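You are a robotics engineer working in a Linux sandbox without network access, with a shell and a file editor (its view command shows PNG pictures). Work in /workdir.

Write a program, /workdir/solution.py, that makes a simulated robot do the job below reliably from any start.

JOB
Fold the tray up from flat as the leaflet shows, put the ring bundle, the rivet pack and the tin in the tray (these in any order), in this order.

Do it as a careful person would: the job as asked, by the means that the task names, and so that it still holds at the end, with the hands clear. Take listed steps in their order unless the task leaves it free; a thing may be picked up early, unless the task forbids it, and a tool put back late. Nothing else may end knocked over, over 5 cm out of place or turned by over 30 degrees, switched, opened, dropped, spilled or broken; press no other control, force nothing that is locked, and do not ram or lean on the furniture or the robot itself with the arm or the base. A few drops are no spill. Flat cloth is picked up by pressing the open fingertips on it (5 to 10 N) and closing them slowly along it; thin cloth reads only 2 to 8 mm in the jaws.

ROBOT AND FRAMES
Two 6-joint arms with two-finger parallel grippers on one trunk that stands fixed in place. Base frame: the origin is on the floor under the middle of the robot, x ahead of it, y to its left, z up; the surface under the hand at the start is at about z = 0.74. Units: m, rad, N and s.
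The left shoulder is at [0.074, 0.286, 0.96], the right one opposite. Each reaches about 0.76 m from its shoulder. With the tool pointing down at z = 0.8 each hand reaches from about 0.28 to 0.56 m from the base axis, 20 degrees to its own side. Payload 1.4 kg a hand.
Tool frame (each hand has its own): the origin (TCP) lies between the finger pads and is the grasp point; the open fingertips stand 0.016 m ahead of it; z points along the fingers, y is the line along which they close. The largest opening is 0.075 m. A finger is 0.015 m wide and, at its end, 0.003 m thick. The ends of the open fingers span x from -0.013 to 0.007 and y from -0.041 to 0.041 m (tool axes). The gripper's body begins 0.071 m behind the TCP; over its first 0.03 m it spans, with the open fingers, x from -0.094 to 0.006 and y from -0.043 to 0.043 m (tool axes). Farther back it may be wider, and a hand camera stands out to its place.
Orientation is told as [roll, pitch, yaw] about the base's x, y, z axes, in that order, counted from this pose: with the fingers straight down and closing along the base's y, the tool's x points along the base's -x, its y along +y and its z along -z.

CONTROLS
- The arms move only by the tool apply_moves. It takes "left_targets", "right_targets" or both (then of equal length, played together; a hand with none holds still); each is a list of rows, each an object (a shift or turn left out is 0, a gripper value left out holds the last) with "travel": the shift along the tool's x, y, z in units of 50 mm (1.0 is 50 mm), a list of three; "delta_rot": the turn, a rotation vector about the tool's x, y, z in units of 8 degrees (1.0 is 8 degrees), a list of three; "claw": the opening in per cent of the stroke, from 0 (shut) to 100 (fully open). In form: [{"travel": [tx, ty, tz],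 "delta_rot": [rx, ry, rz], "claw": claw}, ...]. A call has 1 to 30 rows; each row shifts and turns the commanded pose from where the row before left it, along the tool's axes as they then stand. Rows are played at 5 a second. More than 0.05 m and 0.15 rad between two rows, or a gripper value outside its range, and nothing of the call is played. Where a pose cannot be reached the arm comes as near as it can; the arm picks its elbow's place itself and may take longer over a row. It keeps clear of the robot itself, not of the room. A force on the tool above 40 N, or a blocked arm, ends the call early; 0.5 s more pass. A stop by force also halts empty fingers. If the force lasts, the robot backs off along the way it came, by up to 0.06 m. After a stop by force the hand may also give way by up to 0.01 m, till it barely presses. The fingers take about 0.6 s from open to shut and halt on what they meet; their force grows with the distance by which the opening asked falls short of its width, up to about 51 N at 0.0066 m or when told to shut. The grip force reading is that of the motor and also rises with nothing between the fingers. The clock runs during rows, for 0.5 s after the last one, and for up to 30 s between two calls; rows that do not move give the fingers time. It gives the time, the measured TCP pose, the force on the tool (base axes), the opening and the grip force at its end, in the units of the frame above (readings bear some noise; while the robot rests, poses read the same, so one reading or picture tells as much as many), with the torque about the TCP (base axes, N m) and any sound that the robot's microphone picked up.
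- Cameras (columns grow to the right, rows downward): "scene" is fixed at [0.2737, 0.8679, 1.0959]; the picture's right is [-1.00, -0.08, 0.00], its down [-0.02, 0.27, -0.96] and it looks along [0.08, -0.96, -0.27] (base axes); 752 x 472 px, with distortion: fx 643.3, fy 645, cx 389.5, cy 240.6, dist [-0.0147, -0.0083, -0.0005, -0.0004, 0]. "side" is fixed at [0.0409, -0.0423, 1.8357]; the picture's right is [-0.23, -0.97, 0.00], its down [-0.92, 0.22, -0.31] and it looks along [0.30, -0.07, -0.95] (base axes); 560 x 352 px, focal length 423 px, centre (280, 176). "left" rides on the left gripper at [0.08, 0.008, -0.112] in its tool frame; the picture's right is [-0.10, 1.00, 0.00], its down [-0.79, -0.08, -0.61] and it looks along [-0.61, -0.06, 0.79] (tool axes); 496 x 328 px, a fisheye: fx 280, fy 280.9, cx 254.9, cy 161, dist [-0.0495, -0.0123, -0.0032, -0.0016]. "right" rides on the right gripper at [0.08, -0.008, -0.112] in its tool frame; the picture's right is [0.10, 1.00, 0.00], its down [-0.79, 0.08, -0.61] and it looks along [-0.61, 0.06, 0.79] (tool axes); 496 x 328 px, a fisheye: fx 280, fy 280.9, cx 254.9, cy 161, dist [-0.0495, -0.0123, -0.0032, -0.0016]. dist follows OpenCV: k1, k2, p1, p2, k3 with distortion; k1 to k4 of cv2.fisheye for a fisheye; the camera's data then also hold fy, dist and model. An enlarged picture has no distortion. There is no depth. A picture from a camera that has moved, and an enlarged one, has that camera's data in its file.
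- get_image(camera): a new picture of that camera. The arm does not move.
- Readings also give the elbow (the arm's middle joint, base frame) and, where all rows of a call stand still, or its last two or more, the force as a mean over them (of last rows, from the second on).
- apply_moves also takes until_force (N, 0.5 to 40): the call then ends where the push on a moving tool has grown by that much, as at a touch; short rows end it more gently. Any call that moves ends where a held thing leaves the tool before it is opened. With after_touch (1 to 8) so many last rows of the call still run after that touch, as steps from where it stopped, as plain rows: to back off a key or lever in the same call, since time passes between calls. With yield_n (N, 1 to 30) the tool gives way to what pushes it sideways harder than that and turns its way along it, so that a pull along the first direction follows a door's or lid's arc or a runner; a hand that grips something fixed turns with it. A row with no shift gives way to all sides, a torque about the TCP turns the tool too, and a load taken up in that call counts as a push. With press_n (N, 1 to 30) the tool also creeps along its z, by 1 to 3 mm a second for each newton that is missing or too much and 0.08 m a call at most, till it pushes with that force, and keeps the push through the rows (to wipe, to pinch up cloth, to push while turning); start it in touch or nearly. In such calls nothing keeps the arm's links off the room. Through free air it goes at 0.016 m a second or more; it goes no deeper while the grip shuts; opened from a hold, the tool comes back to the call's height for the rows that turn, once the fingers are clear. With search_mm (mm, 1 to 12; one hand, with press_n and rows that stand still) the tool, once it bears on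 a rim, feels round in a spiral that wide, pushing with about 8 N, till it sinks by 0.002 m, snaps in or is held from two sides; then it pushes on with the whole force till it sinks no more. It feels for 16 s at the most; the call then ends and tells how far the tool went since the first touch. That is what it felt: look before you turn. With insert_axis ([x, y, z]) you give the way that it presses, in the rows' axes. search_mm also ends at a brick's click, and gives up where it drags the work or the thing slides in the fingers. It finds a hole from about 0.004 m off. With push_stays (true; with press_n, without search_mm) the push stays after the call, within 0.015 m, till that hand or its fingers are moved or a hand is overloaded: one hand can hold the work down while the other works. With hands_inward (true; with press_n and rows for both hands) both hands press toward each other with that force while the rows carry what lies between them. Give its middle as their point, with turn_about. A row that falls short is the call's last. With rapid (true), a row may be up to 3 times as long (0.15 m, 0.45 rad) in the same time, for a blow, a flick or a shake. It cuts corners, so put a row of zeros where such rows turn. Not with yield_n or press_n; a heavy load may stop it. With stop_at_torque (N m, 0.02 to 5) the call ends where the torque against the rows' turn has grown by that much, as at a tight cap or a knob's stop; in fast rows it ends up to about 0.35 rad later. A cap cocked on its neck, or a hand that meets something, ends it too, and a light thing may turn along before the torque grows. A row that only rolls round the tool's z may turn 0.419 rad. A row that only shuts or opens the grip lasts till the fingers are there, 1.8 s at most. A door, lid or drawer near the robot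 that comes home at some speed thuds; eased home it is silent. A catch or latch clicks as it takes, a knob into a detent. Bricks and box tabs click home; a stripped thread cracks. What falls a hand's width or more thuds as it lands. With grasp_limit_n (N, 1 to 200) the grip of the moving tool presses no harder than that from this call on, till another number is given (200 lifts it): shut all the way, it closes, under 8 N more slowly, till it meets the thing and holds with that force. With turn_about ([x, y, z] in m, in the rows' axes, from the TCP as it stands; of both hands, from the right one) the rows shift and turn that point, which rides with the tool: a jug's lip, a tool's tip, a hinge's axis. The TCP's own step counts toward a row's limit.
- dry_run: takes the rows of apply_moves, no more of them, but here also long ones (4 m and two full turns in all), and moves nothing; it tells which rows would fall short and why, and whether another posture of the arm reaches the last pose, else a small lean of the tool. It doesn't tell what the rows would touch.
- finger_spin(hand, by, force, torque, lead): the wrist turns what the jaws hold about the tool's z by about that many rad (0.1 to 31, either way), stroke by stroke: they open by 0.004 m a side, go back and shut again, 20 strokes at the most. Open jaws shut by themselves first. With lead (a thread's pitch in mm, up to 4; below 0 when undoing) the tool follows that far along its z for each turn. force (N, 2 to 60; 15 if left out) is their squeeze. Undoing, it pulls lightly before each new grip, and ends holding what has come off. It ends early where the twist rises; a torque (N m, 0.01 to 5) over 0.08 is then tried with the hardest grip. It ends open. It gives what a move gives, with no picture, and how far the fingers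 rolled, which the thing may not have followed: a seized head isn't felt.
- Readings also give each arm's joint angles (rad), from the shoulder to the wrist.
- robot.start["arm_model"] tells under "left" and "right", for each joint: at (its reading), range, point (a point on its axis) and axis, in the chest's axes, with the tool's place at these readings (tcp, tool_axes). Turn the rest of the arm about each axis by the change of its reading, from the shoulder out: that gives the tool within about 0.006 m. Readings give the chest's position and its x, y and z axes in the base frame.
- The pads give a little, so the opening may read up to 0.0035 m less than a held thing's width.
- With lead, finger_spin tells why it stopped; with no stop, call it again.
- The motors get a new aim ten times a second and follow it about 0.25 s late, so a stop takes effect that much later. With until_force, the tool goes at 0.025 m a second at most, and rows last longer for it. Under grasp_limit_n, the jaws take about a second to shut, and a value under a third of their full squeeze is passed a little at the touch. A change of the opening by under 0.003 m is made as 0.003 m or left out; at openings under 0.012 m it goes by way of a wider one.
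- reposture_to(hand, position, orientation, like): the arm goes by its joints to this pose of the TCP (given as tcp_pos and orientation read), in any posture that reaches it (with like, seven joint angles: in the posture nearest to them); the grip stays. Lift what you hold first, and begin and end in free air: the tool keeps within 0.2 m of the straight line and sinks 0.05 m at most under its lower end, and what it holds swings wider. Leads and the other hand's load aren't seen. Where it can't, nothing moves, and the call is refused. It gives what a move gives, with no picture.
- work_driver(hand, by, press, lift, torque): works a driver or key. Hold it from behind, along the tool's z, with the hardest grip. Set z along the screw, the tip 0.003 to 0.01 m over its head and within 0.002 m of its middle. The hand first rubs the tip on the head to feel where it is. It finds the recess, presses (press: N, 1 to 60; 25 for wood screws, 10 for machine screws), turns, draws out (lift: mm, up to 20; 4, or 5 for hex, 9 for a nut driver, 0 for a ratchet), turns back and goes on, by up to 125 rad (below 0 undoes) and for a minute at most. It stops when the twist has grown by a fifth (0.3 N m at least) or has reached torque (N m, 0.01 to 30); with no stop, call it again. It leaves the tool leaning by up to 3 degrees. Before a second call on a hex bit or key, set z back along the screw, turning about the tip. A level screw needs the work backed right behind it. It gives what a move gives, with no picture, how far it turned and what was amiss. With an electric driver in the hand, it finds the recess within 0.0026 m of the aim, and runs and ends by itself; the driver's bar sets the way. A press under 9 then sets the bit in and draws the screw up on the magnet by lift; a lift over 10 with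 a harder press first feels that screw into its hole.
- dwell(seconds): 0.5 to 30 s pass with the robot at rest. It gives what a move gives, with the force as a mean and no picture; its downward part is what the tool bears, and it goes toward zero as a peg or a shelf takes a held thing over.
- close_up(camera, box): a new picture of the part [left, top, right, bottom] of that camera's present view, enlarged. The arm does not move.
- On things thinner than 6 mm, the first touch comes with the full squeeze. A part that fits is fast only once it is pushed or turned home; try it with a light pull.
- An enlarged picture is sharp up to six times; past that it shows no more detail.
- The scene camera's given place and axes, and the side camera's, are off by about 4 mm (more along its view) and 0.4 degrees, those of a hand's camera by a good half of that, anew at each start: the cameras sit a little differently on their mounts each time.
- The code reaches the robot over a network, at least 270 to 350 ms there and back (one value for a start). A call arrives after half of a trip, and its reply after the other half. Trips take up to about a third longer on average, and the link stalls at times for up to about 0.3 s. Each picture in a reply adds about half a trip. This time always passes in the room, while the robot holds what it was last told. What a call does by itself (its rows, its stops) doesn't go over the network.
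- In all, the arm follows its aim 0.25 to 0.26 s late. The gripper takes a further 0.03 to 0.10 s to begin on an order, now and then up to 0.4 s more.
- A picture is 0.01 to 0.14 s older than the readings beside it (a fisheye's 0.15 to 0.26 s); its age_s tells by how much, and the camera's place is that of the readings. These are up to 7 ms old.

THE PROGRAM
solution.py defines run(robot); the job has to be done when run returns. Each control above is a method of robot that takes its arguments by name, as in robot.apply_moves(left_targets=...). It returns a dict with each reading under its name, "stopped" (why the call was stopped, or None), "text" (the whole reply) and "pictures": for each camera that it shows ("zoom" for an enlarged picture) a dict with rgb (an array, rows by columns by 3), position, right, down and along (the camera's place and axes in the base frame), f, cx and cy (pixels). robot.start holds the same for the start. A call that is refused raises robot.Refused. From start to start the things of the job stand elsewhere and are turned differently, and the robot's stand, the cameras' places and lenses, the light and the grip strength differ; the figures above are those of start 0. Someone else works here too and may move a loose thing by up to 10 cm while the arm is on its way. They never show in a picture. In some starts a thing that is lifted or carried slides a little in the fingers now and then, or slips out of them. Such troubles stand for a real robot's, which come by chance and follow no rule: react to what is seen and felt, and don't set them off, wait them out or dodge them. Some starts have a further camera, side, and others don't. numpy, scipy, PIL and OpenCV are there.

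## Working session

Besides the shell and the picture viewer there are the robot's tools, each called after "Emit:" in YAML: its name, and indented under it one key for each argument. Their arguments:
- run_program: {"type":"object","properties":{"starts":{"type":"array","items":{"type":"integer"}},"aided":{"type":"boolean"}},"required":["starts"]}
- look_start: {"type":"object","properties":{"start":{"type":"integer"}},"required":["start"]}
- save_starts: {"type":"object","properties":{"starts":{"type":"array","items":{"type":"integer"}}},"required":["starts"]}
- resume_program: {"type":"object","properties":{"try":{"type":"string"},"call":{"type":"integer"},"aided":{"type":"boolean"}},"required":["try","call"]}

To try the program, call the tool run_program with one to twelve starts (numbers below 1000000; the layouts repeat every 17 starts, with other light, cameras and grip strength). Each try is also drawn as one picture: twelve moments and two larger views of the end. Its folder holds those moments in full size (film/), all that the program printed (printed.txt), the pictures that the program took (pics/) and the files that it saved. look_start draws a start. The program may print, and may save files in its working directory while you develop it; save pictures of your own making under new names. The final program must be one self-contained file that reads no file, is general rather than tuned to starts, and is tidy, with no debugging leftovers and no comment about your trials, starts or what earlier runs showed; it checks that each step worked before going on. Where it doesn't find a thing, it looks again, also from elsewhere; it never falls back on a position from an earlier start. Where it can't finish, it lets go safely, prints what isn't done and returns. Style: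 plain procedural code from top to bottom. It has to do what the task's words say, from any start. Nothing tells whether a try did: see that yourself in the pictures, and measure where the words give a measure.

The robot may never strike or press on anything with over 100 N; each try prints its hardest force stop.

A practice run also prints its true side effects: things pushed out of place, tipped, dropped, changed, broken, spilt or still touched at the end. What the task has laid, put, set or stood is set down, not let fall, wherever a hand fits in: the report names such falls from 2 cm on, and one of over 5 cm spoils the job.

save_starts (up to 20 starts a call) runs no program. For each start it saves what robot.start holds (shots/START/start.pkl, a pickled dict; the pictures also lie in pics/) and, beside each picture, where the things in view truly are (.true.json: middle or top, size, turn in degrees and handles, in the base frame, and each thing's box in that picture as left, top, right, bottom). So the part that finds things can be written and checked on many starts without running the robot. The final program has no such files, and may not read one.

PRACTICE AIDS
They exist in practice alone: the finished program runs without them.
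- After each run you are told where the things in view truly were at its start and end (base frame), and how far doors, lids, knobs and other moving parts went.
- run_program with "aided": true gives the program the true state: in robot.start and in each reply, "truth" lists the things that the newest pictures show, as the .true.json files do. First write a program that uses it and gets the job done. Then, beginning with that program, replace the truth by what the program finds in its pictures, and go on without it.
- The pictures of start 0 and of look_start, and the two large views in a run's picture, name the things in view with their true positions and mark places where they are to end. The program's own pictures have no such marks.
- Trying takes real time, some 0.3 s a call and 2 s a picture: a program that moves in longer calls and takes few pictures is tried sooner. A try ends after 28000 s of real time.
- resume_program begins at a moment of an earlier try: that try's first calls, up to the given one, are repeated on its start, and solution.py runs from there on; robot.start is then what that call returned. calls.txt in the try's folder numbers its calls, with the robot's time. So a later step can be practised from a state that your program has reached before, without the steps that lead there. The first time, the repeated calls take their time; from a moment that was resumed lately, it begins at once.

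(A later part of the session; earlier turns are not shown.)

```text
start 201: the program ran to its end; ended at 731 s after 317 calls; force stops 0; side effects: none; picture: runs/061_start201/film.png
truly, at the start (base frame, m): tray middle [0.437, 0.049, 0.741], turned 78.0 degrees; ring bundle middle [0.339, 0.39, 0.761], turned 65.0 degrees; tray inside top [0.433, 0.05, 0.742], turned 78.0 degrees; rivet pack middle [0.618, -0.022, 0.756], turned 107.0 degrees; tin middle [0.303, -0.169, 0.756], turned -164.0 degrees; tray right back ear middle [0.374, 0.192, 0.741], turned to 0.0 degrees (shut 90.0, open 0.0); tray left back ear middle [0.323, -0.058, 0.741], turned to 0.0 degrees (shut 90.0, open 0.0); tray left wall top middle [0.406, -0.103, 0.741], turned to 0.0 degrees (shut 90.0, open 0.0); tray left inner wall middle [0.4, -0.13, 0.741], turned to 0.0 degrees (shut 90.0, open 0.0); tray left outer wall middle [0.412, -0.075, 0.741], turned to 0.0 degrees (shut 90.0, open 0.0); tray right outer wall middle [0.462, 0.174, 0.741], turned to 0.0 degrees (shut 90.0, open 0.0); tray back wall middle [0.347, 0.068, 0.741], turned to 0.0 degrees (shut 90.0, open 0.0); tray right wall top middle [0.468, 0.201, 0.741], turned to 0.0 degrees (shut 90.0, open 0.0); tray right inner wall middle [0.474, 0.229, 0.741], turned to 0.0 degrees (shut 90.0, open 0.0); tray left front ear middle [0.5, -0.094, 0.741], turned to 0.0 degrees (shut 90.0, open 0.0); tray right front ear middle [0.551, 0.156, 0.741], turned to 0.0 degrees (shut 90.0, open 0.0)
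truly, at the end (base frame, m): tray middle [0.388, 0.001, 0.741], turned 93.0 degrees; ring bundle middle [0.382, 0.055, 0.763], turned 7.0 degrees; tray inside top [0.384, 0.001, 0.742], turned 93.0 degrees; rivet pack middle [0.392, -0.049, 0.758], turned -177.0 degrees; tin middle [0.387, 0.003, 0.758], turned -98.0 degrees; tray right wall top middle [0.384, 0.1, 0.793], turned to 88.5 degrees (shut 90.0, open 0.0); tray left wall top middle [0.393, -0.098, 0.793], turned to 88.4 degrees (shut 90.0, open 0.0); tray right back ear middle [0.347, 0.098, 0.765], turned to 89.6 degrees (shut 90.0, open 0.0); tray left back ear middle [0.356, -0.099, 0.765], turned to 89.6 degrees (shut 90.0, open 0.0); tray right outer wall middle [0.384, 0.102, 0.767], turned to 89.5 degrees (shut 90.0, open 0.0); tray right inner wall middle [0.384, 0.097, 0.767], turned to 91.7 degrees (shut 90.0, open 0.0); tray left outer wall middle [0.393, -0.1, 0.767], turned to 89.5 degrees (shut 90.0, open 0.0); tray left inner wall middle [0.393, -0.095, 0.767], turned to 92.1 degrees (shut 90.0, open 0.0); tray right front ear middle [0.421, 0.101, 0.766], turned to 89.6 degrees (shut 90.0, open 0.0); tray left front ear middle [0.43, -0.096, 0.766], turned to 89.6 degrees (shut 90.0, open 0.0); tray back wall middle [0.323, -0.002, 0.767], turned to 90.4 degrees (shut 90.0, open 0.0)
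truly, parts that move: tray right back ear turns from 90 (shut) to 0 (open) degrees: 0 at the start, -8.3 to 167.2 on the way, 89.6 at the end; tray left back ear turns from 90 (shut) to 0 (open) degrees: 0 at the start, -8.3 to 169 on the way, 89.6 at the end; tray left wall top turns from 90 (shut) to 0 (open) degrees: 0 at the start, 0 to 123.7 on the way, 88.4 at the end; tray left inner wall turns from 90 (shut) to 0 (open) degrees: 0 at the start, 0 to 107 on the way, 92.1 at the end; tray left outer wall turns from 90 (shut) to 0 (open) degrees: 0 at the start, 0 to 90.5 on the way, 89.5 at the end; tray right outer wall turns from 90 (shut) to 0 (open) degrees: 0 at the start, -0.1 to 90.5 on the way, 89.5 at the end; tray back wall turns from 90 (shut) to 0 (open) degrees: 0 at the start, 0 to 141.7 on the way, 90.4 at the end; tray right wall top turns from 90 (shut) to 0 (open) degrees: 0 at the start, 0 to 129.8 on the way, 88.5 at the end
The tray is folded and the three things are in it.

start 203: the program ran to its end; ended at 754 s after 322 calls; force stops 0; side effects: none; picture: runs/061_start203/film.png
truly, at the start (base frame, m): tray middle [0.442, 0.181, 0.741], turned 88.0 degrees; ring bundle middle [0.541, 0.39, 0.761], turned -111.0 degrees; tray inside top [0.438, 0.181, 0.742], turned 88.0 degrees; rivet pack middle [0.568, -0.151, 0.756], turned -174.0 degrees; tin middle [0.478, -0.117, 0.756], turned 174.0 degrees; tray back wall middle [0.35, 0.184, 0.741], turned to 0.0 degrees (shut 90.0, open 0.0); tray right back ear middle [0.356, 0.312, 0.741], turned to 0.0 degrees (shut 90.0, open 0.0); tray right outer wall middle [0.447, 0.308, 0.741], turned to 0.0 degrees (shut 90.0, open 0.0); tray right wall top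 middle [0.448, 0.336, 0.741], turned to 0.0 degrees (shut 90.0, open 0.0); tray right inner wall middle [0.449, 0.364, 0.741], turned to 0.0 degrees (shut 90.0, open 0.0); tray left back ear middle [0.347, 0.057, 0.741], turned to 0.0 degrees (shut 90.0, open 0.0); tray left outer wall middle [0.438, 0.054, 0.741], turned to 0.0 degrees (shut 90.0, open 0.0); tray front wall middle [0.534, 0.178, 0.741], turned to 0.0 degrees (shut 90.0, open 0.0); tray right front ear middle [0.537, 0.305, 0.741], turned to 0.0 degrees (shut 90.0, open 0.0); tray left wall top middle [0.437, 0.026, 0.741], turned to 0.0 degrees (shut 90.0, open 0.0); tray left inner wall middle [0.436, -0.002, 0.741], turned to 0.0 degrees (shut 90.0, open 0.0)
truly, at the end (base frame, m): tray middle [0.41, 0.0, 0.741], turned 89.0 degrees; ring bundle middle [0.409, 0.054, 0.763], turned 179.0 degrees; tray inside top [0.406, 0.001, 0.742], turned 89.0 degrees; rivet pack middle [0.407, -0.05, 0.758], turned 179.0 degrees; tin middle [0.408, 0.002, 0.758], turned -128.0 degrees; tray right wall top middle [0.412, 0.099, 0.793], turned to 88.2 degrees (shut 90.0, open 0.0); tray right back ear middle [0.376, 0.1, 0.765], turned to 89.6 degrees (shut 90.0, open 0.0); tray left wall top middle [0.408, -0.098, 0.793], turned to 88.7 degrees (shut 90.0, open 0.0); tray left back ear middle [0.371, -0.097, 0.765], turned to 89.6 degrees (shut 90.0, open 0.0); tray right outer wall middle [0.412, 0.101, 0.767], turned to 89.5 degrees (shut 90.0, open 0.0); tray right inner wall middle [0.412, 0.097, 0.767], turned to 92.0 degrees (shut 90.0, open 0.0); tray left outer wall middle [0.408, -0.101, 0.767], turned to 89.5 degrees (shut 90.0, open 0.0); tray left inner wall middle [0.408, -0.095, 0.767], turned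 to 90.5 degrees (shut 90.0, open 0.0); tray right front ear middle [0.449, 0.098, 0.766], turned to 89.6 degrees (shut 90.0, open 0.0); tray left front ear middle [0.445, -0.099, 0.766], turned to 89.6 degrees (shut 90.0, open 0.0); tray back wall middle [0.344, 0.002, 0.767], turned to 90.0 degrees (shut 90.0, open 0.0)
truly, parts that move: tray back wall turns from 90 (shut) to 0 (open) degrees: 0 at the start, 0 to 145.3 on the way, 90 at the end; tray right back ear turns from 90 (shut) to 0 (open) degrees: 0 at the start, -16.9 to 168.6 on the way, 89.6 at the end; tray right outer wall turns from 90 (shut) to 0 (open) degrees: 0 at the start, 0 to 90.5 on the way, 89.5 at the end; tray right wall top turns from 90 (shut) to 0 (open) degrees: 0 at the start, 0 to 128.4 on the way, 88.2 at the end; tray right inner wall turns from 90 (shut) to 0 (open) degrees: 0 at the start, 0 to 108.5 on the way, 92 at the end; tray left back ear turns from 90 (shut) to 0 (open) degrees: 0 at the start, -16.9 to 168.4 on the way, 89.6 at the end; tray left outer wall turns from 90 (shut) to 0 (open) degrees: 0 at the start, 0 to 90.5 on the way, 89.5 at the end; tray front wall turns from 90 (shut) to 0 (open) degrees: 0 at the start, 0 to 138.2 on the way, 89.4 at the end
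The tray is folded and the three things are in it.

start 235: the program ran to its end; ended at 719 s after 303 calls; force stops 0; side effects: none; picture: runs/061_start235/film.png
truly, at the start (base frame, m): tray middle [0.437, 0.049, 0.741], turned 78.0 degrees; ring bundle middle [0.339, 0.39, 0.761], turned 65.0 degrees; tray inside top [0.433, 0.05, 0.742], turned 78.0 degrees; rivet pack middle [0.618, -0.022, 0.756], turned 107.0 degrees; tin middle [0.303, -0.169, 0.756], turned -164.0 degrees; tray right back ear middle [0.374, 0.192, 0.741], turned to 0.0 degrees (shut 90.0, open 0.0); tray right wall top middle [0.468, 0.201, 0.741], turned to 0.0 degrees (shut 90.0, open 0.0); tray right inner wall middle [0.474, 0.229, 0.741], turned to 0.0 degrees (shut 90.0, open 0.0); tray right outer wall middle [0.462, 0.174, 0.741], turned to 0.0 degrees (shut 90.0, open 0.0); tray left back ear middle [0.323, -0.058, 0.741], turned to 0.0 degrees (shut 90.0, open 0.0); tray back wall middle [0.347, 0.068, 0.741], turned to 0.0 degrees (shut 90.0, open 0.0); tray left wall top middle [0.406, -0.103, 0.741], turned to 0.0 degrees (shut 90.0, open 0.0); tray left outer wall middle [0.412, -0.075, 0.741], turned to 0.0 degrees (shut 90.0, open 0.0); tray left inner wall middle [0.4, -0.13, 0.741], turned to 0.0 degrees (shut 90.0, open 0.0); tray right front ear middle [0.551, 0.156, 0.741], turned to 0.0 degrees (shut 90.0, open 0.0); tray front wall middle [0.527, 0.031, 0.741], turned to 0.0 degrees (shut 90.0, open 0.0)
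truly, at the end (base frame, m): tray middle [0.383, 0.001, 0.741], turned 86.0 degrees; ring bundle middle [0.382, 0.055, 0.763], turned -5.0 degrees; tray inside top [0.379, 0.001, 0.742], turned 86.0 degrees; rivet pack middle [0.376, -0.049, 0.758], turned 176.0 degrees; tin middle [0.38, -0.001, 0.758], turned -105.0 degrees; tray right wall top middle [0.389, 0.099, 0.793], turned to 88.4 degrees (shut 90.0, open 0.0); tray left wall top middle [0.376, -0.098, 0.793], turned to 88.3 degrees (shut 90.0, open 0.0); tray right back ear middle [0.352, 0.102, 0.766], turned to 89.6 degrees (shut 90.0, open 0.0); tray left back ear middle [0.34, -0.095, 0.766], turned to 89.6 degrees (shut 90.0, open 0.0); tray right outer wall middle [0.389, 0.102, 0.767], turned to 89.5 degrees (shut 90.0, open 0.0); tray left outer wall middle [0.376, -0.1, 0.767], turned to 89.5 degrees (shut 90.0, open 0.0); tray right inner wall middle [0.389, 0.096, 0.767], turned to 90.8 degrees (shut 90.0, open 0.0); tray left inner wall middle [0.377, -0.095, 0.767], turned to 90.9 degrees (shut 90.0, open 0.0); tray left front ear middle [0.413, -0.1, 0.766], turned to 89.6 degrees (shut 90.0, open 0.0); tray right front ear middle [0.426, 0.097, 0.766], turned to 89.6 degrees (shut 90.0, open 0.0); tray back wall middle [0.317, 0.005, 0.767], turned to 89.6 degrees (shut 90.0, open 0.0)
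truly, parts that move: tray right back ear turns from 90 (shut) to 0 (open) degrees: 0 at the start, -24.8 to 168.7 on the way, 89.6 at the end; tray right wall top turns from 90 (shut) to 0 (open) degrees: 0 at the start, 0 to 131 on the way, 88.4 at the end; tray right inner wall turns from 90 (shut) to 0 (open) degrees: 0 at the start, 0 to 106.8 on the way, 90.8 at the end; tray right outer wall turns from 90 (shut) to 0 (open) degrees: 0 at the start, 0 to 90.5 on the way, 89.5 at the end; tray left back ear turns from 90 (shut) to 0 (open) degrees: 0 at the start, -24.8 to 169.7 on the way, 89.6 at the end; tray back wall turns from 90 (shut) to 0 (open) degrees: 0 at the start, 0 to 148.1 on the way, 89.6 at the end; tray left wall top turns from 90 (shut) to 0 (open) degrees: 0 at the start, 0 to 125.4 on the way, 88.3 at the end; tray left outer wall turns from 90 (shut) to 0 (open) degrees: 0 at the start, 0 to 90.5 on the way, 89.5 at the end
The tray is folded and the three things are in it.

start 241: the program ran to its end; ended at 753 s after 326 calls; force stops 0; side effects: none; picture: runs/061_start241/film.png
truly, at the start (base frame, m): tray middle [0.405, -0.076, 0.741], turned -113.0 degrees; ring bundle middle [0.51, 0.224, 0.761], turned -107.0 degrees; tray inside top [0.409, -0.078, 0.742], turned -113.0 degrees; rivet pack middle [0.505, -0.351, 0.756], turned -175.0 degrees; tin middle [0.333, -0.338, 0.756], turned 6.0 degrees; tray right inner wall middle [0.335, -0.245, 0.741], turned to 0.0 degrees (shut 90.0, open 0.0); tray front wall middle [0.32, -0.041, 0.741], turned to 0.0 degrees (shut 90.0, open 0.0); tray right wall top middle [0.346, -0.219, 0.741], turned to 0.0 degrees (shut 90.0, open 0.0); tray left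 front ear middle [0.371, 0.077, 0.741], turned to 0.0 degrees (shut 90.0, open 0.0); tray right outer wall middle [0.357, -0.193, 0.741], turned to 0.0 degrees (shut 90.0, open 0.0); tray right back ear middle [0.44, -0.229, 0.741], turned to 0.0 degrees (shut 90.0, open 0.0); tray right front ear middle [0.273, -0.159, 0.741], turned to 0.0 degrees (shut 90.0, open 0.0); tray left outer wall middle [0.454, 0.041, 0.741], turned to 0.0 degrees (shut 90.0, open 0.0); tray left wall top middle [0.465, 0.067, 0.741], turned to 0.0 degrees (shut 90.0, open 0.0); tray left inner wall middle [0.475, 0.093, 0.741], turned to 0.0 degrees (shut 90.0, open 0.0); tray back wall middle [0.49, -0.111, 0.741], turned to 0.0 degrees (shut 90.0, open 0.0)
truly, at the end (base frame, m): tray middle [0.407, -0.009, 0.741], turned -93.0 degrees; ring bundle middle [0.415, 0.045, 0.763], turned -1.0 degrees; tray inside top [0.411, -0.01, 0.742], turned -93.0 degrees; rivet pack middle [0.405, -0.058, 0.758], turned 178.0 degrees; tin middle [0.406, -0.01, 0.758], turned 65.0 degrees; tray right wall top middle [0.402, -0.108, 0.793], turned to 89.0 degrees (shut 90.0, open 0.0); tray right front ear middle [0.366, -0.106, 0.765], turned to 89.6 degrees (shut 90.0, open 0.0); tray left wall top middle [0.411, 0.089, 0.793], turned to 88.7 degrees (shut 90.0, open 0.0); tray left front ear middle [0.374, 0.091, 0.765], turned to 89.6 degrees (shut 90.0, open 0.0); tray right outer wall middle [0.402, -0.11, 0.767], turned to 89.5 degrees (shut 90.0, open 0.0); tray right inner wall middle [0.402, -0.106, 0.767], turned to 91.5 degrees (shut 90.0, open 0.0); tray left outer wall middle [0.411, 0.092, 0.767], turned to 89.5 degrees (shut 90.0, open 0.0); tray left inner wall middle [0.411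, 0.086, 0.767], turned to 90.5 degrees (shut 90.0, open 0.0); tray right back ear middle [0.439, -0.11, 0.766], turned to 89.6 degrees (shut 90.0, open 0.0); tray left back ear middle [0.448, 0.088, 0.766], turned to 89.6 degrees (shut 90.0, open 0.0); tray front wall middle [0.341, -0.006, 0.767], turned to 89.9 degrees (shut 90.0, open 0.0)
truly, parts that move: tray right inner wall turns from 90 (shut) to 0 (open) degrees: 0 at the start, 0 to 105.6 on the way, 91.5 at the end; tray front wall turns from 90 (shut) to 0 (open) degrees: 0 at the start, 0 to 144 on the way, 89.9 at the end; tray right wall top turns from 90 (shut) to 0 (open) degrees: 0 at the start, 0 to 125 on the way, 89 at the end; tray left front ear turns from 90 (shut) to 0 (open) degrees: 0 at the start, -13 to 169 on the way, 89.6 at the end; tray right outer wall turns from 90 (shut) to 0 (open) degrees: 0 at the start, 0 to 90.5 on the way, 89.5 at the end; tray right back ear turns from 90 (shut) to 0 (open) degrees: 0 at the start, -12.4 to 169.6 on the way, 89.6 at the end; tray right front ear turns from 90 (shut) to 0 (open) degrees: 0 at the start, -13 to 168.7 on the way, 89.6 at the end; tray left outer wall turns from 90 (shut) to 0 (open) degrees: 0 at the start, 0 to 90.5 on the way, 89.5 at the end
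The tray is folded and the three things are in it.

start 228: the program ran to its end; ended at 736 s after 317 calls; force stops 0; side effects: none; picture: runs/061_start228/film.png
truly, at the start (base frame, m): tray middle [0.434, 0.055, 0.741], turned -114.0 degrees; ring bundle middle [0.291, 0.31, 0.761], turned 84.0 degrees; tray inside top [0.438, 0.053, 0.742], turned -114.0 degrees; rivet pack middle [0.551, -0.197, 0.756], turned -143.0 degrees; tin middle [0.341, -0.244, 0.756], turned -54.0 degrees; tray front wall middle [0.35, 0.092, 0.741], turned to 0.0 degrees (shut 90.0, open 0.0); tray left front ear middle [0.403, 0.208, 0.741], turned to 0.0 degrees (shut 90.0, open 0.0); tray right front ear middle [0.3, -0.026, 0.741], turned to 0.0 degrees (shut 90.0, open 0.0); tray left outer wall middle [0.485, 0.171, 0.741], turned to 0.0 degrees (shut 90.0, open 0.0); tray right outer wall middle [0.383, -0.062, 0.741], turned to 0.0 degrees (shut 90.0, open 0.0); tray left wall top middle [0.497, 0.197, 0.741], turned to 0.0 degrees (shut 90.0, open 0.0); tray right wall top middle [0.372, -0.087, 0.741], turned to 0.0 degrees (shut 90.0, open 0.0); tray right inner wall middle [0.36, -0.113, 0.741], turned to 0.0 degrees (shut 90.0, open 0.0); tray left inner wall middle [0.508, 0.222, 0.741], turned to 0.0 degrees (shut 90.0, open 0.0); tray back wall middle [0.518, 0.018, 0.741], turned to 0.0 degrees (shut 90.0, open 0.0); tray left back ear middle [0.568, 0.135, 0.741], turned to 0.0 degrees (shut 90.0, open 0.0)
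truly, at the end (base frame, m): tray middle [0.401, -0.006, 0.741], turned -92.0 degrees; ring bundle middle [0.4, 0.047, 0.763], turned 179.0 degrees; tray inside top [0.405, -0.007, 0.742], turned -92.0 degrees; rivet pack middle [0.401, -0.058, 0.758], turned 178.0 degrees; tin middle [0.4, -0.004, 0.758], turned 6.0 degrees; tray right wall top middle [0.396, -0.105, 0.793], turned to 89.1 degrees (shut 90.0, open 0.0); tray right front ear middle [0.36, -0.103, 0.765], turned to 89.6 degrees (shut 90.0, open 0.0); tray left wall top middle [0.405, 0.092, 0.793], turned to 89.0 degrees (shut 90.0, open 0.0); tray right outer wall middle [0.396, -0.107, 0.767], turned to 89.5 degrees (shut 90.0, open 0.0); tray left front ear middle [0.368, 0.094, 0.765], turned to 89.6 degrees (shut 90.0, open 0.0); tray right inner wall middle [0.396, -0.102, 0.767], turned to 90.1 degrees (shut 90.0, open 0.0); tray left outer wall middle [0.405, 0.095, 0.767], turned to 89.5 degrees (shut 90.0, open 0.0); tray left inner wall middle [0.405, 0.089, 0.767], turned to 90.2 degrees (shut 90.0, open 0.0); tray right back ear middle [0.433, -0.106, 0.766], turned to 89.6 degrees (shut 90.0, open 0.0); tray left back ear middle [0.442, 0.091, 0.766], turned to 89.6 degrees (shut 90.0, open 0.0); tray front wall middle [0.335, -0.004, 0.767], turned to 90.1 degrees (shut 90.0, open 0.0)
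truly, parts that move: tray front wall turns from 90 (shut) to 0 (open) degrees: 0 at the start, 0 to 142.5 on the way, 90.1 at the end; tray left front ear turns from 90 (shut) to 0 (open) degrees: 0 at the start, -10 to 168.5 on the way, 89.6 at the end; tray right front ear turns from 90 (shut) to 0 (open) degrees: 0 at the start, -10 to 169 on the way, 89.6 at the end; tray left outer wall turns from 90 (shut) to 0 (open) degrees: 0 at the start, 0 to 90.5 on the way, 89.5 at the end; tray right outer wall turns from 90 (shut) to 0 (open) degrees: 0 at the start, 0 to 90.5 on the way, 89.5 at the end; tray left wall top turns from 90 (shut) to 0 (open) degrees: 0 at the start, 0 to 123.5 on the way, 89 at the end; tray right wall top turns from 90 (shut) to 0 (open) degrees: 0 at the start, 0 to 133.9 on the way, 89.1 at the end; tray right inner wall turns from 90 (shut) to 0 (open) degrees: 0 at the start, 0 to 98.1 on the way, 90.1 at the end
The tray is folded and the three things are in it.

start 239: the program ran to its end; ended at 752 s after 321 calls; force stops 0; side effects: none; picture: runs/061_start239/film.png
truly, at the start (base frame, m): tray middle [0.395, 0.091, 0.741], turned 118.0 degrees; ring bundle middle [0.419, 0.379, 0.761], turned 173.0 degrees; tray inside top [0.392, 0.089, 0.742], turned 118.0 degrees; rivet pack middle [0.382, -0.312, 0.756], turned -29.0 degrees; tin middle [0.522, -0.185, 0.756], turned 120.0 degrees; tray left back ear middle [0.375, -0.064, 0.741], turned to 0.0 degrees (shut 90.0, open 0.0); tray back wall middle [0.314, 0.048, 0.741], turned to 0.0 degrees (shut 90.0, open 0.0); tray left outer wall middle [0.454, -0.021, 0.741], turned to 0.0 degrees (shut 90.0, open 0.0); tray left wall top middle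 [0.468, -0.046, 0.741], turned to 0.0 degrees (shut 90.0, open 0.0); tray left inner wall middle [0.481, -0.071, 0.741], turned to 0.0 degrees (shut 90.0, open 0.0); tray right back ear middle [0.256, 0.162, 0.741], turned to 0.0 degrees (shut 90.0, open 0.0); tray right outer wall middle [0.336, 0.204, 0.741], turned to 0.0 degrees (shut 90.0, open 0.0); tray right wall top middle [0.323, 0.229, 0.741], turned to 0.0 degrees (shut 90.0, open 0.0); tray right inner wall middle [0.31, 0.253, 0.741], turned to 0.0 degrees (shut 90.0, open 0.0); tray right front ear middle [0.416, 0.246, 0.741], turned to 0.0 degrees (shut 90.0, open 0.0); tray left front ear middle [0.535, 0.02, 0.741], turned to 0.0 degrees (shut 90.0, open 0.0)
truly, at the end (base frame, m): tray middle [0.397, 0.012, 0.741], turned 91.0 degrees; ring bundle middle [0.395, 0.069, 0.763], turned 180.0 degrees; tray inside top [0.393, 0.012, 0.742], turned 91.0 degrees; rivet pack middle [0.4, -0.039, 0.758], turned 0.0 degrees; tin middle [0.396, 0.016, 0.758], turned 179.0 degrees; tray right wall top middle [0.396, 0.111, 0.793], turned to 89.8 degrees (shut 90.0, open 0.0); tray left wall top middle [0.399, -0.087, 0.793], turned to 88.4 degrees (shut 90.0, open 0.0); tray right back ear middle [0.359, 0.11, 0.766], turned to 89.6 degrees (shut 90.0, open 0.0); tray left back ear middle [0.362, -0.087, 0.766], turned to 89.6 degrees (shut 90.0, open 0.0); tray right outer wall middle [0.396, 0.113, 0.767], turned to 89.5 degrees (shut 90.0, open 0.0); tray left outer wall middle [0.399, -0.089, 0.767], turned to 89.5 degrees (shut 90.0, open 0.0); tray right inner wall middle [0.396, 0.108, 0.767], turned to 89.9 degrees (shut 90.0, open 0.0); tray left inner wall middle [0.399, -0.085, 0.767], turned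 to 92.1 degrees (shut 90.0, open 0.0); tray right front ear middle [0.433, 0.111, 0.766], turned to 89.6 degrees (shut 90.0, open 0.0); tray left front ear middle [0.436, -0.086, 0.766], turned to 89.6 degrees (shut 90.0, open 0.0); tray back wall middle [0.331, 0.011, 0.767], turned to 89.3 degrees (shut 90.0, open 0.0)
truly, parts that move: tray left back ear turns from 90 (shut) to 0 (open) degrees: 0 at the start, -12.7 to 168.1 on the way, 89.6 at the end; tray back wall turns from 90 (shut) to 0 (open) degrees: 0 at the start, 0 to 143.9 on the way, 89.3 at the end; tray left outer wall turns from 90 (shut) to 0 (open) degrees: 0 at the start, 0 to 90.5 on the way, 89.5 at the end; tray left wall top turns from 90 (shut) to 0 (open) degrees: 0 at the start, 0 to 130 on the way, 88.4 at the end; tray left inner wall turns from 90 (shut) to 0 (open) degrees: 0 at the start, 0 to 108.4 on the way, 92.1 at the end; tray right back ear turns from 90 (shut) to 0 (open) degrees: 0 at the start, -12.7 to 165 on the way, 89.6 at the end; tray right outer wall turns from 90 (shut) to 0 (open) degrees: 0 at the start, 0 to 90.3 on the way, 89.5 at the end; tray right wall top turns from 90 (shut) to 0 (open) degrees: 0 at the start, 0 to 127.1 on the way, 89.8 at the end
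The tray is folded and the three things are in it.

start 244: the program ran to its end; ended at 863 s after 366 calls; force stops 0; side effects: none; picture: runs/061_start244/film.png
truly, at the start (base frame, m): tray middle [0.487, 0.17, 0.741], turned -127.0 degrees; ring bundle middle [0.364, 0.379, 0.761], turned 74.0 degrees; tray inside top [0.49, 0.168, 0.742], turned -127.0 degrees; rivet pack middle [0.401, -0.166, 0.756], turned -155.0 degrees; tin middle [0.365, -0.28, 0.756], turned 141.0 degrees; tray front wall middle [0.413, 0.226, 0.741], turned to 0.0 degrees (shut 90.0, open 0.0); tray right front ear middle [0.337, 0.124, 0.741], turned to 0.0 degrees (shut 90.0, open 0.0); tray right inner wall middle [0.376, 0.025, 0.741], turned to 0.0 degrees (shut 90.0, open 0.0); tray right wall top middle [0.392, 0.047, 0.741], turned to 0.0 degrees (shut 90.0, open 0.0); tray right outer wall middle [0.41, 0.069, 0.741], turned to 0.0 degrees (shut 90.0, open 0.0); tray left front ear middle [0.492, 0.327, 0.741], turned to 0.0 degrees (shut 90.0, open 0.0); tray right back ear middle [0.481, 0.014, 0.741], turned to 0.0 degrees (shut 90.0, open 0.0); tray left outer wall middle [0.564, 0.271, 0.741], turned to 0.0 degrees (shut 90.0, open 0.0); tray back wall middle [0.56, 0.115, 0.741], turned to 0.0 degrees (shut 90.0, open 0.0); tray left wall top middle [0.581, 0.294, 0.741], turned to 0.0 degrees (shut 90.0, open 0.0); tray left inner wall middle [0.598, 0.316, 0.741], turned to 0.0 degrees (shut 90.0, open 0.0)
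truly, at the end (base frame, m): tray middle [0.393, -0.02, 0.741], turned -91.0 degrees; ring bundle middle [0.364, 0.379, 0.761], turned 74.0 degrees; tray inside top [0.397, -0.02, 0.742], turned -91.0 degrees; rivet pack middle [0.432, -0.371, 0.756], turned -155.0 degrees; tin middle [0.288, -0.293, 0.756], turned 140.0 degrees; tray left inner wall middle [0.396, 0.153, 0.764], turned to 2.9 degrees (shut 90.0, open 0.0); tray right inner wall middle [0.389, -0.203, 0.743], turned to 0.7 degrees (shut 90.0, open 0.0); tray right wall top middle [0.39, -0.175, 0.742], turned to 0.8 degrees (shut 90.0, open 0.0); tray right front ear middle [0.35, -0.13, 0.767], turned to 64.8 degrees (shut 90.0, open 0.0); tray left wall top middle [0.396, 0.135, 0.743], turned to 45.7 degrees (shut 90.0, open 0.0); tray left front ear middle [0.355, 0.092, 0.767], turned to 64.5 degrees (shut 90.0, open 0.0); tray right outer wall middle [0.39, -0.147, 0.741], turned to 0.8 degrees (shut 90.0, open 0.0); tray left outer wall middle [0.395, 0.107, 0.741], turned to 0.6 degrees (shut 90.0, open 0.0); tray right back ear middle [0.43, -0.119, 0.768], turned to 89.9 degrees (shut 90.0, open 0.0); tray left back ear middle [0.434, 0.078, 0.768], turned to 89.4 degrees (shut 90.0, open 0.0); tray front wall middle [0.326, -0.018, 0.767], turned to 87.7 degrees (shut 90.0, open 0.0)
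truly, parts that move: tray front wall turns from 90 (shut) to 0 (open) degrees: 0 at the start, 0 to 150.3 on the way, 87.7 at the end; tray right front ear turns from 90 (shut) to 0 (open) degrees: 0 at the start, -28.1 to 124.5 on the way, 64.8 at the end; tray right inner wall turns from 90 (shut) to 0 (open) degrees: 0 at the start, 0 to 0.7 on the way, 0.7 at the end; tray right wall top turns from 90 (shut) to 0 (open) degrees: 0 at the start, 0 to 0.9 on the way, 0.8 at the end; tray right outer wall turns from 90 (shut) to 0 (open) degrees: 0 at the start, 0 to 5.3 on the way, 0.8 at the end; tray left front ear turns from 90 (shut) to 0 (open) degrees: 0 at the start, -28.1 to 123.5 on the way, 64.5 at the end; tray right back ear turns from 90 (shut) to 0 (open) degrees: 0 at the start, -7.4 to 169.5 on the way, 89.9 at the end; tray left outer wall turns from 90 (shut) to 0 (open) degrees: 0 at the start, -4.1 to 13.3 on the way, 0.6 at the end
Stopped: could not close an end.
Not done: fold the tray; put the ring bundle in the tray; put the rivet pack in the tray; put the tin in the tray.

start 248: the program ran to its end; ended at 691 s after 297 calls; force stops 0; side effects: none; picture: runs/061_start248/film.png
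truly, at the start (base frame, m): tray middle [0.42, 0.131, 0.741], turned 117.0 degrees; ring bundle middle [0.539, 0.491, 0.761], turned -161.0 degrees; tray inside top [0.416, 0.129, 0.742], turned 117.0 degrees; rivet pack middle [0.412, -0.174, 0.756], turned 125.0 degrees; tin middle [0.261, -0.232, 0.756], turned 53.0 degrees; tray left back ear middle [0.396, -0.024, 0.741], turned to 0.0 degrees (shut 90.0, open 0.0); tray right outer wall middle [0.363, 0.244, 0.741], turned to 0.0 degrees (shut 90.0, open 0.0); tray right back ear middle [0.282, 0.204, 0.741], turned to 0.0 degrees (shut 90.0, open 0.0); tray right wall top middle [0.35, 0.27, 0.741], turned to 0.0 degrees (shut 90.0, open 0.0); tray right inner wall middle [0.338, 0.295, 0.741], turned to 0.0 degrees (shut 90.0, open 0.0); tray back wall middle [0.337, 0.09, 0.741], turned to 0.0 degrees (shut 90.0, open 0.0); tray right front ear middle [0.444, 0.285, 0.741], turned to 0.0 degrees (shut 90.0, open 0.0); tray left wall top middle [0.489, -0.008, 0.741], turned to 0.0 degrees (shut 90.0, open 0.0); tray left inner wall middle [0.502, -0.033, 0.741], turned to 0.0 degrees (shut 90.0, open 0.0); tray left outer wall middle [0.477, 0.017, 0.741], turned to 0.0 degrees (shut 90.0, open 0.0); tray front wall middle [0.502, 0.172, 0.741], turned to 0.0 degrees (shut 90.0, open 0.0)
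truly, at the end (base frame, m): tray middle [0.394, 0.009, 0.741], turned 91.0 degrees; ring bundle middle [0.394, 0.06, 0.763], turned -178.0 degrees; tray inside top [0.39, 0.009, 0.742], turned 91.0 degrees; rivet pack middle [0.399, -0.039, 0.758], turned -178.0 degrees; tin middle [0.397, 0.011, 0.758], turned 82.0 degrees; tray left wall top middle [0.397, -0.089, 0.793], turned to 87.8 degrees (shut 90.0, open 0.0); tray right wall top middle [0.392, 0.108, 0.793], turned to 88.3 degrees (shut 90.0, open 0.0); tray left back ear middle [0.36, -0.09, 0.766], turned to 89.6 degrees (shut 90.0, open 0.0); tray right back ear middle [0.355, 0.107, 0.766], turned to 89.6 degrees (shut 90.0, open 0.0); tray left outer wall middle [0.397, -0.092, 0.767], turned to 89.5 degrees (shut 90.0, open 0.0); tray right outer wall middle [0.392, 0.11, 0.767], turned to 89.5 degrees (shut 90.0, open 0.0); tray left inner wall middle [0.397, -0.087, 0.768], turned to 91.4 degrees (shut 90.0, open 0.0); tray right inner wall middle [0.392, 0.106, 0.767], turned to 91.9 degrees (shut 90.0, open 0.0); tray left front ear middle [0.434, -0.088, 0.766], turned to 89.6 degrees (shut 90.0, open 0.0); tray right front ear middle [0.429, 0.109, 0.766], turned to 89.6 degrees (shut 90.0, open 0.0); tray back wall middle [0.328, 0.008, 0.767], turned to 89.3 degrees (shut 90.0, open 0.0)
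truly, parts that move: tray left back ear turns from 90 (shut) to 0 (open) degrees: 0 at the start, -17.5 to 167 on the way, 89.6 at the end; tray right outer wall turns from 90 (shut) to 0 (open) degrees: 0 at the start, 0 to 90.5 on the way, 89.5 at the end; tray right back ear turns from 90 (shut) to 0 (open) degrees: 0 at the start, -17.5 to 167.2 on the way, 89.6 at the end; tray right wall top turns from 90 (shut) to 0 (open) degrees: 0 at the start, 0 to 115.1 on the way, 88.3 at the end; tray right inner wall turns from 90 (shut) to 0 (open) degrees: 0 at the start, 0 to 107.1 on the way, 91.9 at the end; tray back wall turns from 90 (shut) to 0 (open) degrees: 0 at the start, 0 to 145.5 on the way, 89.3 at the end; tray right front ear turns from 90 (shut) to 0 (open) degrees: 0 at the start, -7.7 to 171.6 on the way, 89.6 at the end; tray left wall top turns from 90 (shut) to 0 (open) degrees: 0 at the start, 0 to 131.4 on the way, 87.8 at the end
The tray is folded and the three things are in it.

start 254: the program ran to its end; ended at 845 s after 372 calls; force stops 0; side effects: none; picture: runs/061_start254/film.png
truly, at the start (base frame, m): tray middle [0.442, 0.181, 0.741], turned 88.0 degrees; ring bundle middle [0.541, 0.39, 0.761], turned -111.0 degrees; tray inside top [0.438, 0.181, 0.742], turned 88.0 degrees; rivet pack middle [0.568, -0.151, 0.756], turned -173.0 degrees; tin middle [0.478, -0.117, 0.756], turned 174.0 degrees; tray right back ear middle [0.356, 0.312, 0.741], turned to 0.0 degrees (shut 90.0, open 0.0); tray right outer wall middle [0.447, 0.308, 0.741], turned to 0.0 degrees (shut 90.0, open 0.0); tray right wall top middle [0.448, 0.336, 0.741], turned to 0.0 degrees (shut 90.0, open 0.0); tray right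 inner wall middle [0.449, 0.364, 0.741], turned to 0.0 degrees (shut 90.0, open 0.0); tray back wall middle [0.35, 0.184, 0.741], turned to 0.0 degrees (shut 90.0, open 0.0); tray right front ear middle [0.537, 0.305, 0.741], turned to 0.0 degrees (shut 90.0, open 0.0); tray front wall middle [0.534, 0.178, 0.741], turned to 0.0 degrees (shut 90.0, open 0.0); tray left back ear middle [0.347, 0.057, 0.741], turned to 0.0 degrees (shut 90.0, open 0.0); tray left outer wall middle [0.438, 0.054, 0.741], turned to 0.0 degrees (shut 90.0, open 0.0); tray left wall top middle [0.437, 0.026, 0.741], turned to 0.0 degrees (shut 90.0, open 0.0); tray left front ear middle [0.528, 0.05, 0.741], turned to 0.0 degrees (shut 90.0, open 0.0)
truly, at the end (base frame, m): tray middle [0.408, 0.004, 0.741], turned 90.0 degrees; ring bundle middle [0.406, 0.058, 0.763], turned -179.0 degrees; tray inside top [0.404, 0.004, 0.742], turned 90.0 degrees; rivet pack middle [0.408, -0.047, 0.758], turned 180.0 degrees; tin middle [0.408, 0.011, 0.758], turned -125.0 degrees; tray right wall top middle [0.409, 0.103, 0.793], turned to 89.1 degrees (shut 90.0, open 0.0); tray right back ear middle [0.372, 0.103, 0.766], turned to 89.6 degrees (shut 90.0, open 0.0); tray left wall top middle [0.407, -0.094, 0.793], turned to 88.5 degrees (shut 90.0, open 0.0); tray right outer wall middle [0.409, 0.105, 0.767], turned to 89.5 degrees (shut 90.0, open 0.0); tray left back ear middle [0.37, -0.094, 0.766], turned to 89.6 degrees (shut 90.0, open 0.0); tray right inner wall middle [0.409, 0.101, 0.767], turned to 91.1 degrees (shut 90.0, open 0.0); tray left outer wall middle [0.407, -0.097, 0.767], turned to 89.5 degrees (shut 90.0, open 0.0); tray left inner wall middle [0.407, -0.091, 0.767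], turned to 90.7 degrees (shut 90.0, open 0.0); tray right front ear middle [0.446, 0.103, 0.766], turned to 89.6 degrees (shut 90.0, open 0.0); tray left front ear middle [0.444, -0.094, 0.766], turned to 89.6 degrees (shut 90.0, open 0.0); tray back wall middle [0.342, 0.005, 0.767], turned to 89.9 degrees (shut 90.0, open 0.0)
truly, parts that move: tray right back ear turns from 90 (shut) to 0 (open) degrees: 0 at the start, -17.4 to 166.6 on the way, 89.6 at the end; tray right outer wall turns from 90 (shut) to 0 (open) degrees: 0 at the start, 0 to 90.5 on the way, 89.5 at the end; tray right wall top turns from 90 (shut) to 0 (open) degrees: 0 at the start, 0 to 123.1 on the way, 89.1 at the end; tray right inner wall turns from 90 (shut) to 0 (open) degrees: 0 at the start, 0 to 107.9 on the way, 91.1 at the end; tray back wall turns from 90 (shut) to 0 (open) degrees: 0 at the start, 0 to 145.5 on the way, 89.9 at the end; tray right front ear turns from 90 (shut) to 0 (open) degrees: 0 at the start, -9.7 to 168.8 on the way, 89.6 at the end; tray front wall turns from 90 (shut) to 0 (open) degrees: 0 at the start, 0 to 142.4 on the way, 89.3 at the end; tray left back ear turns from 90 (shut) to 0 (open) degrees: 0 at the start, -17.4 to 168.2 on the way, 89.6 at the end
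The tray is folded and the three things are in it.
```

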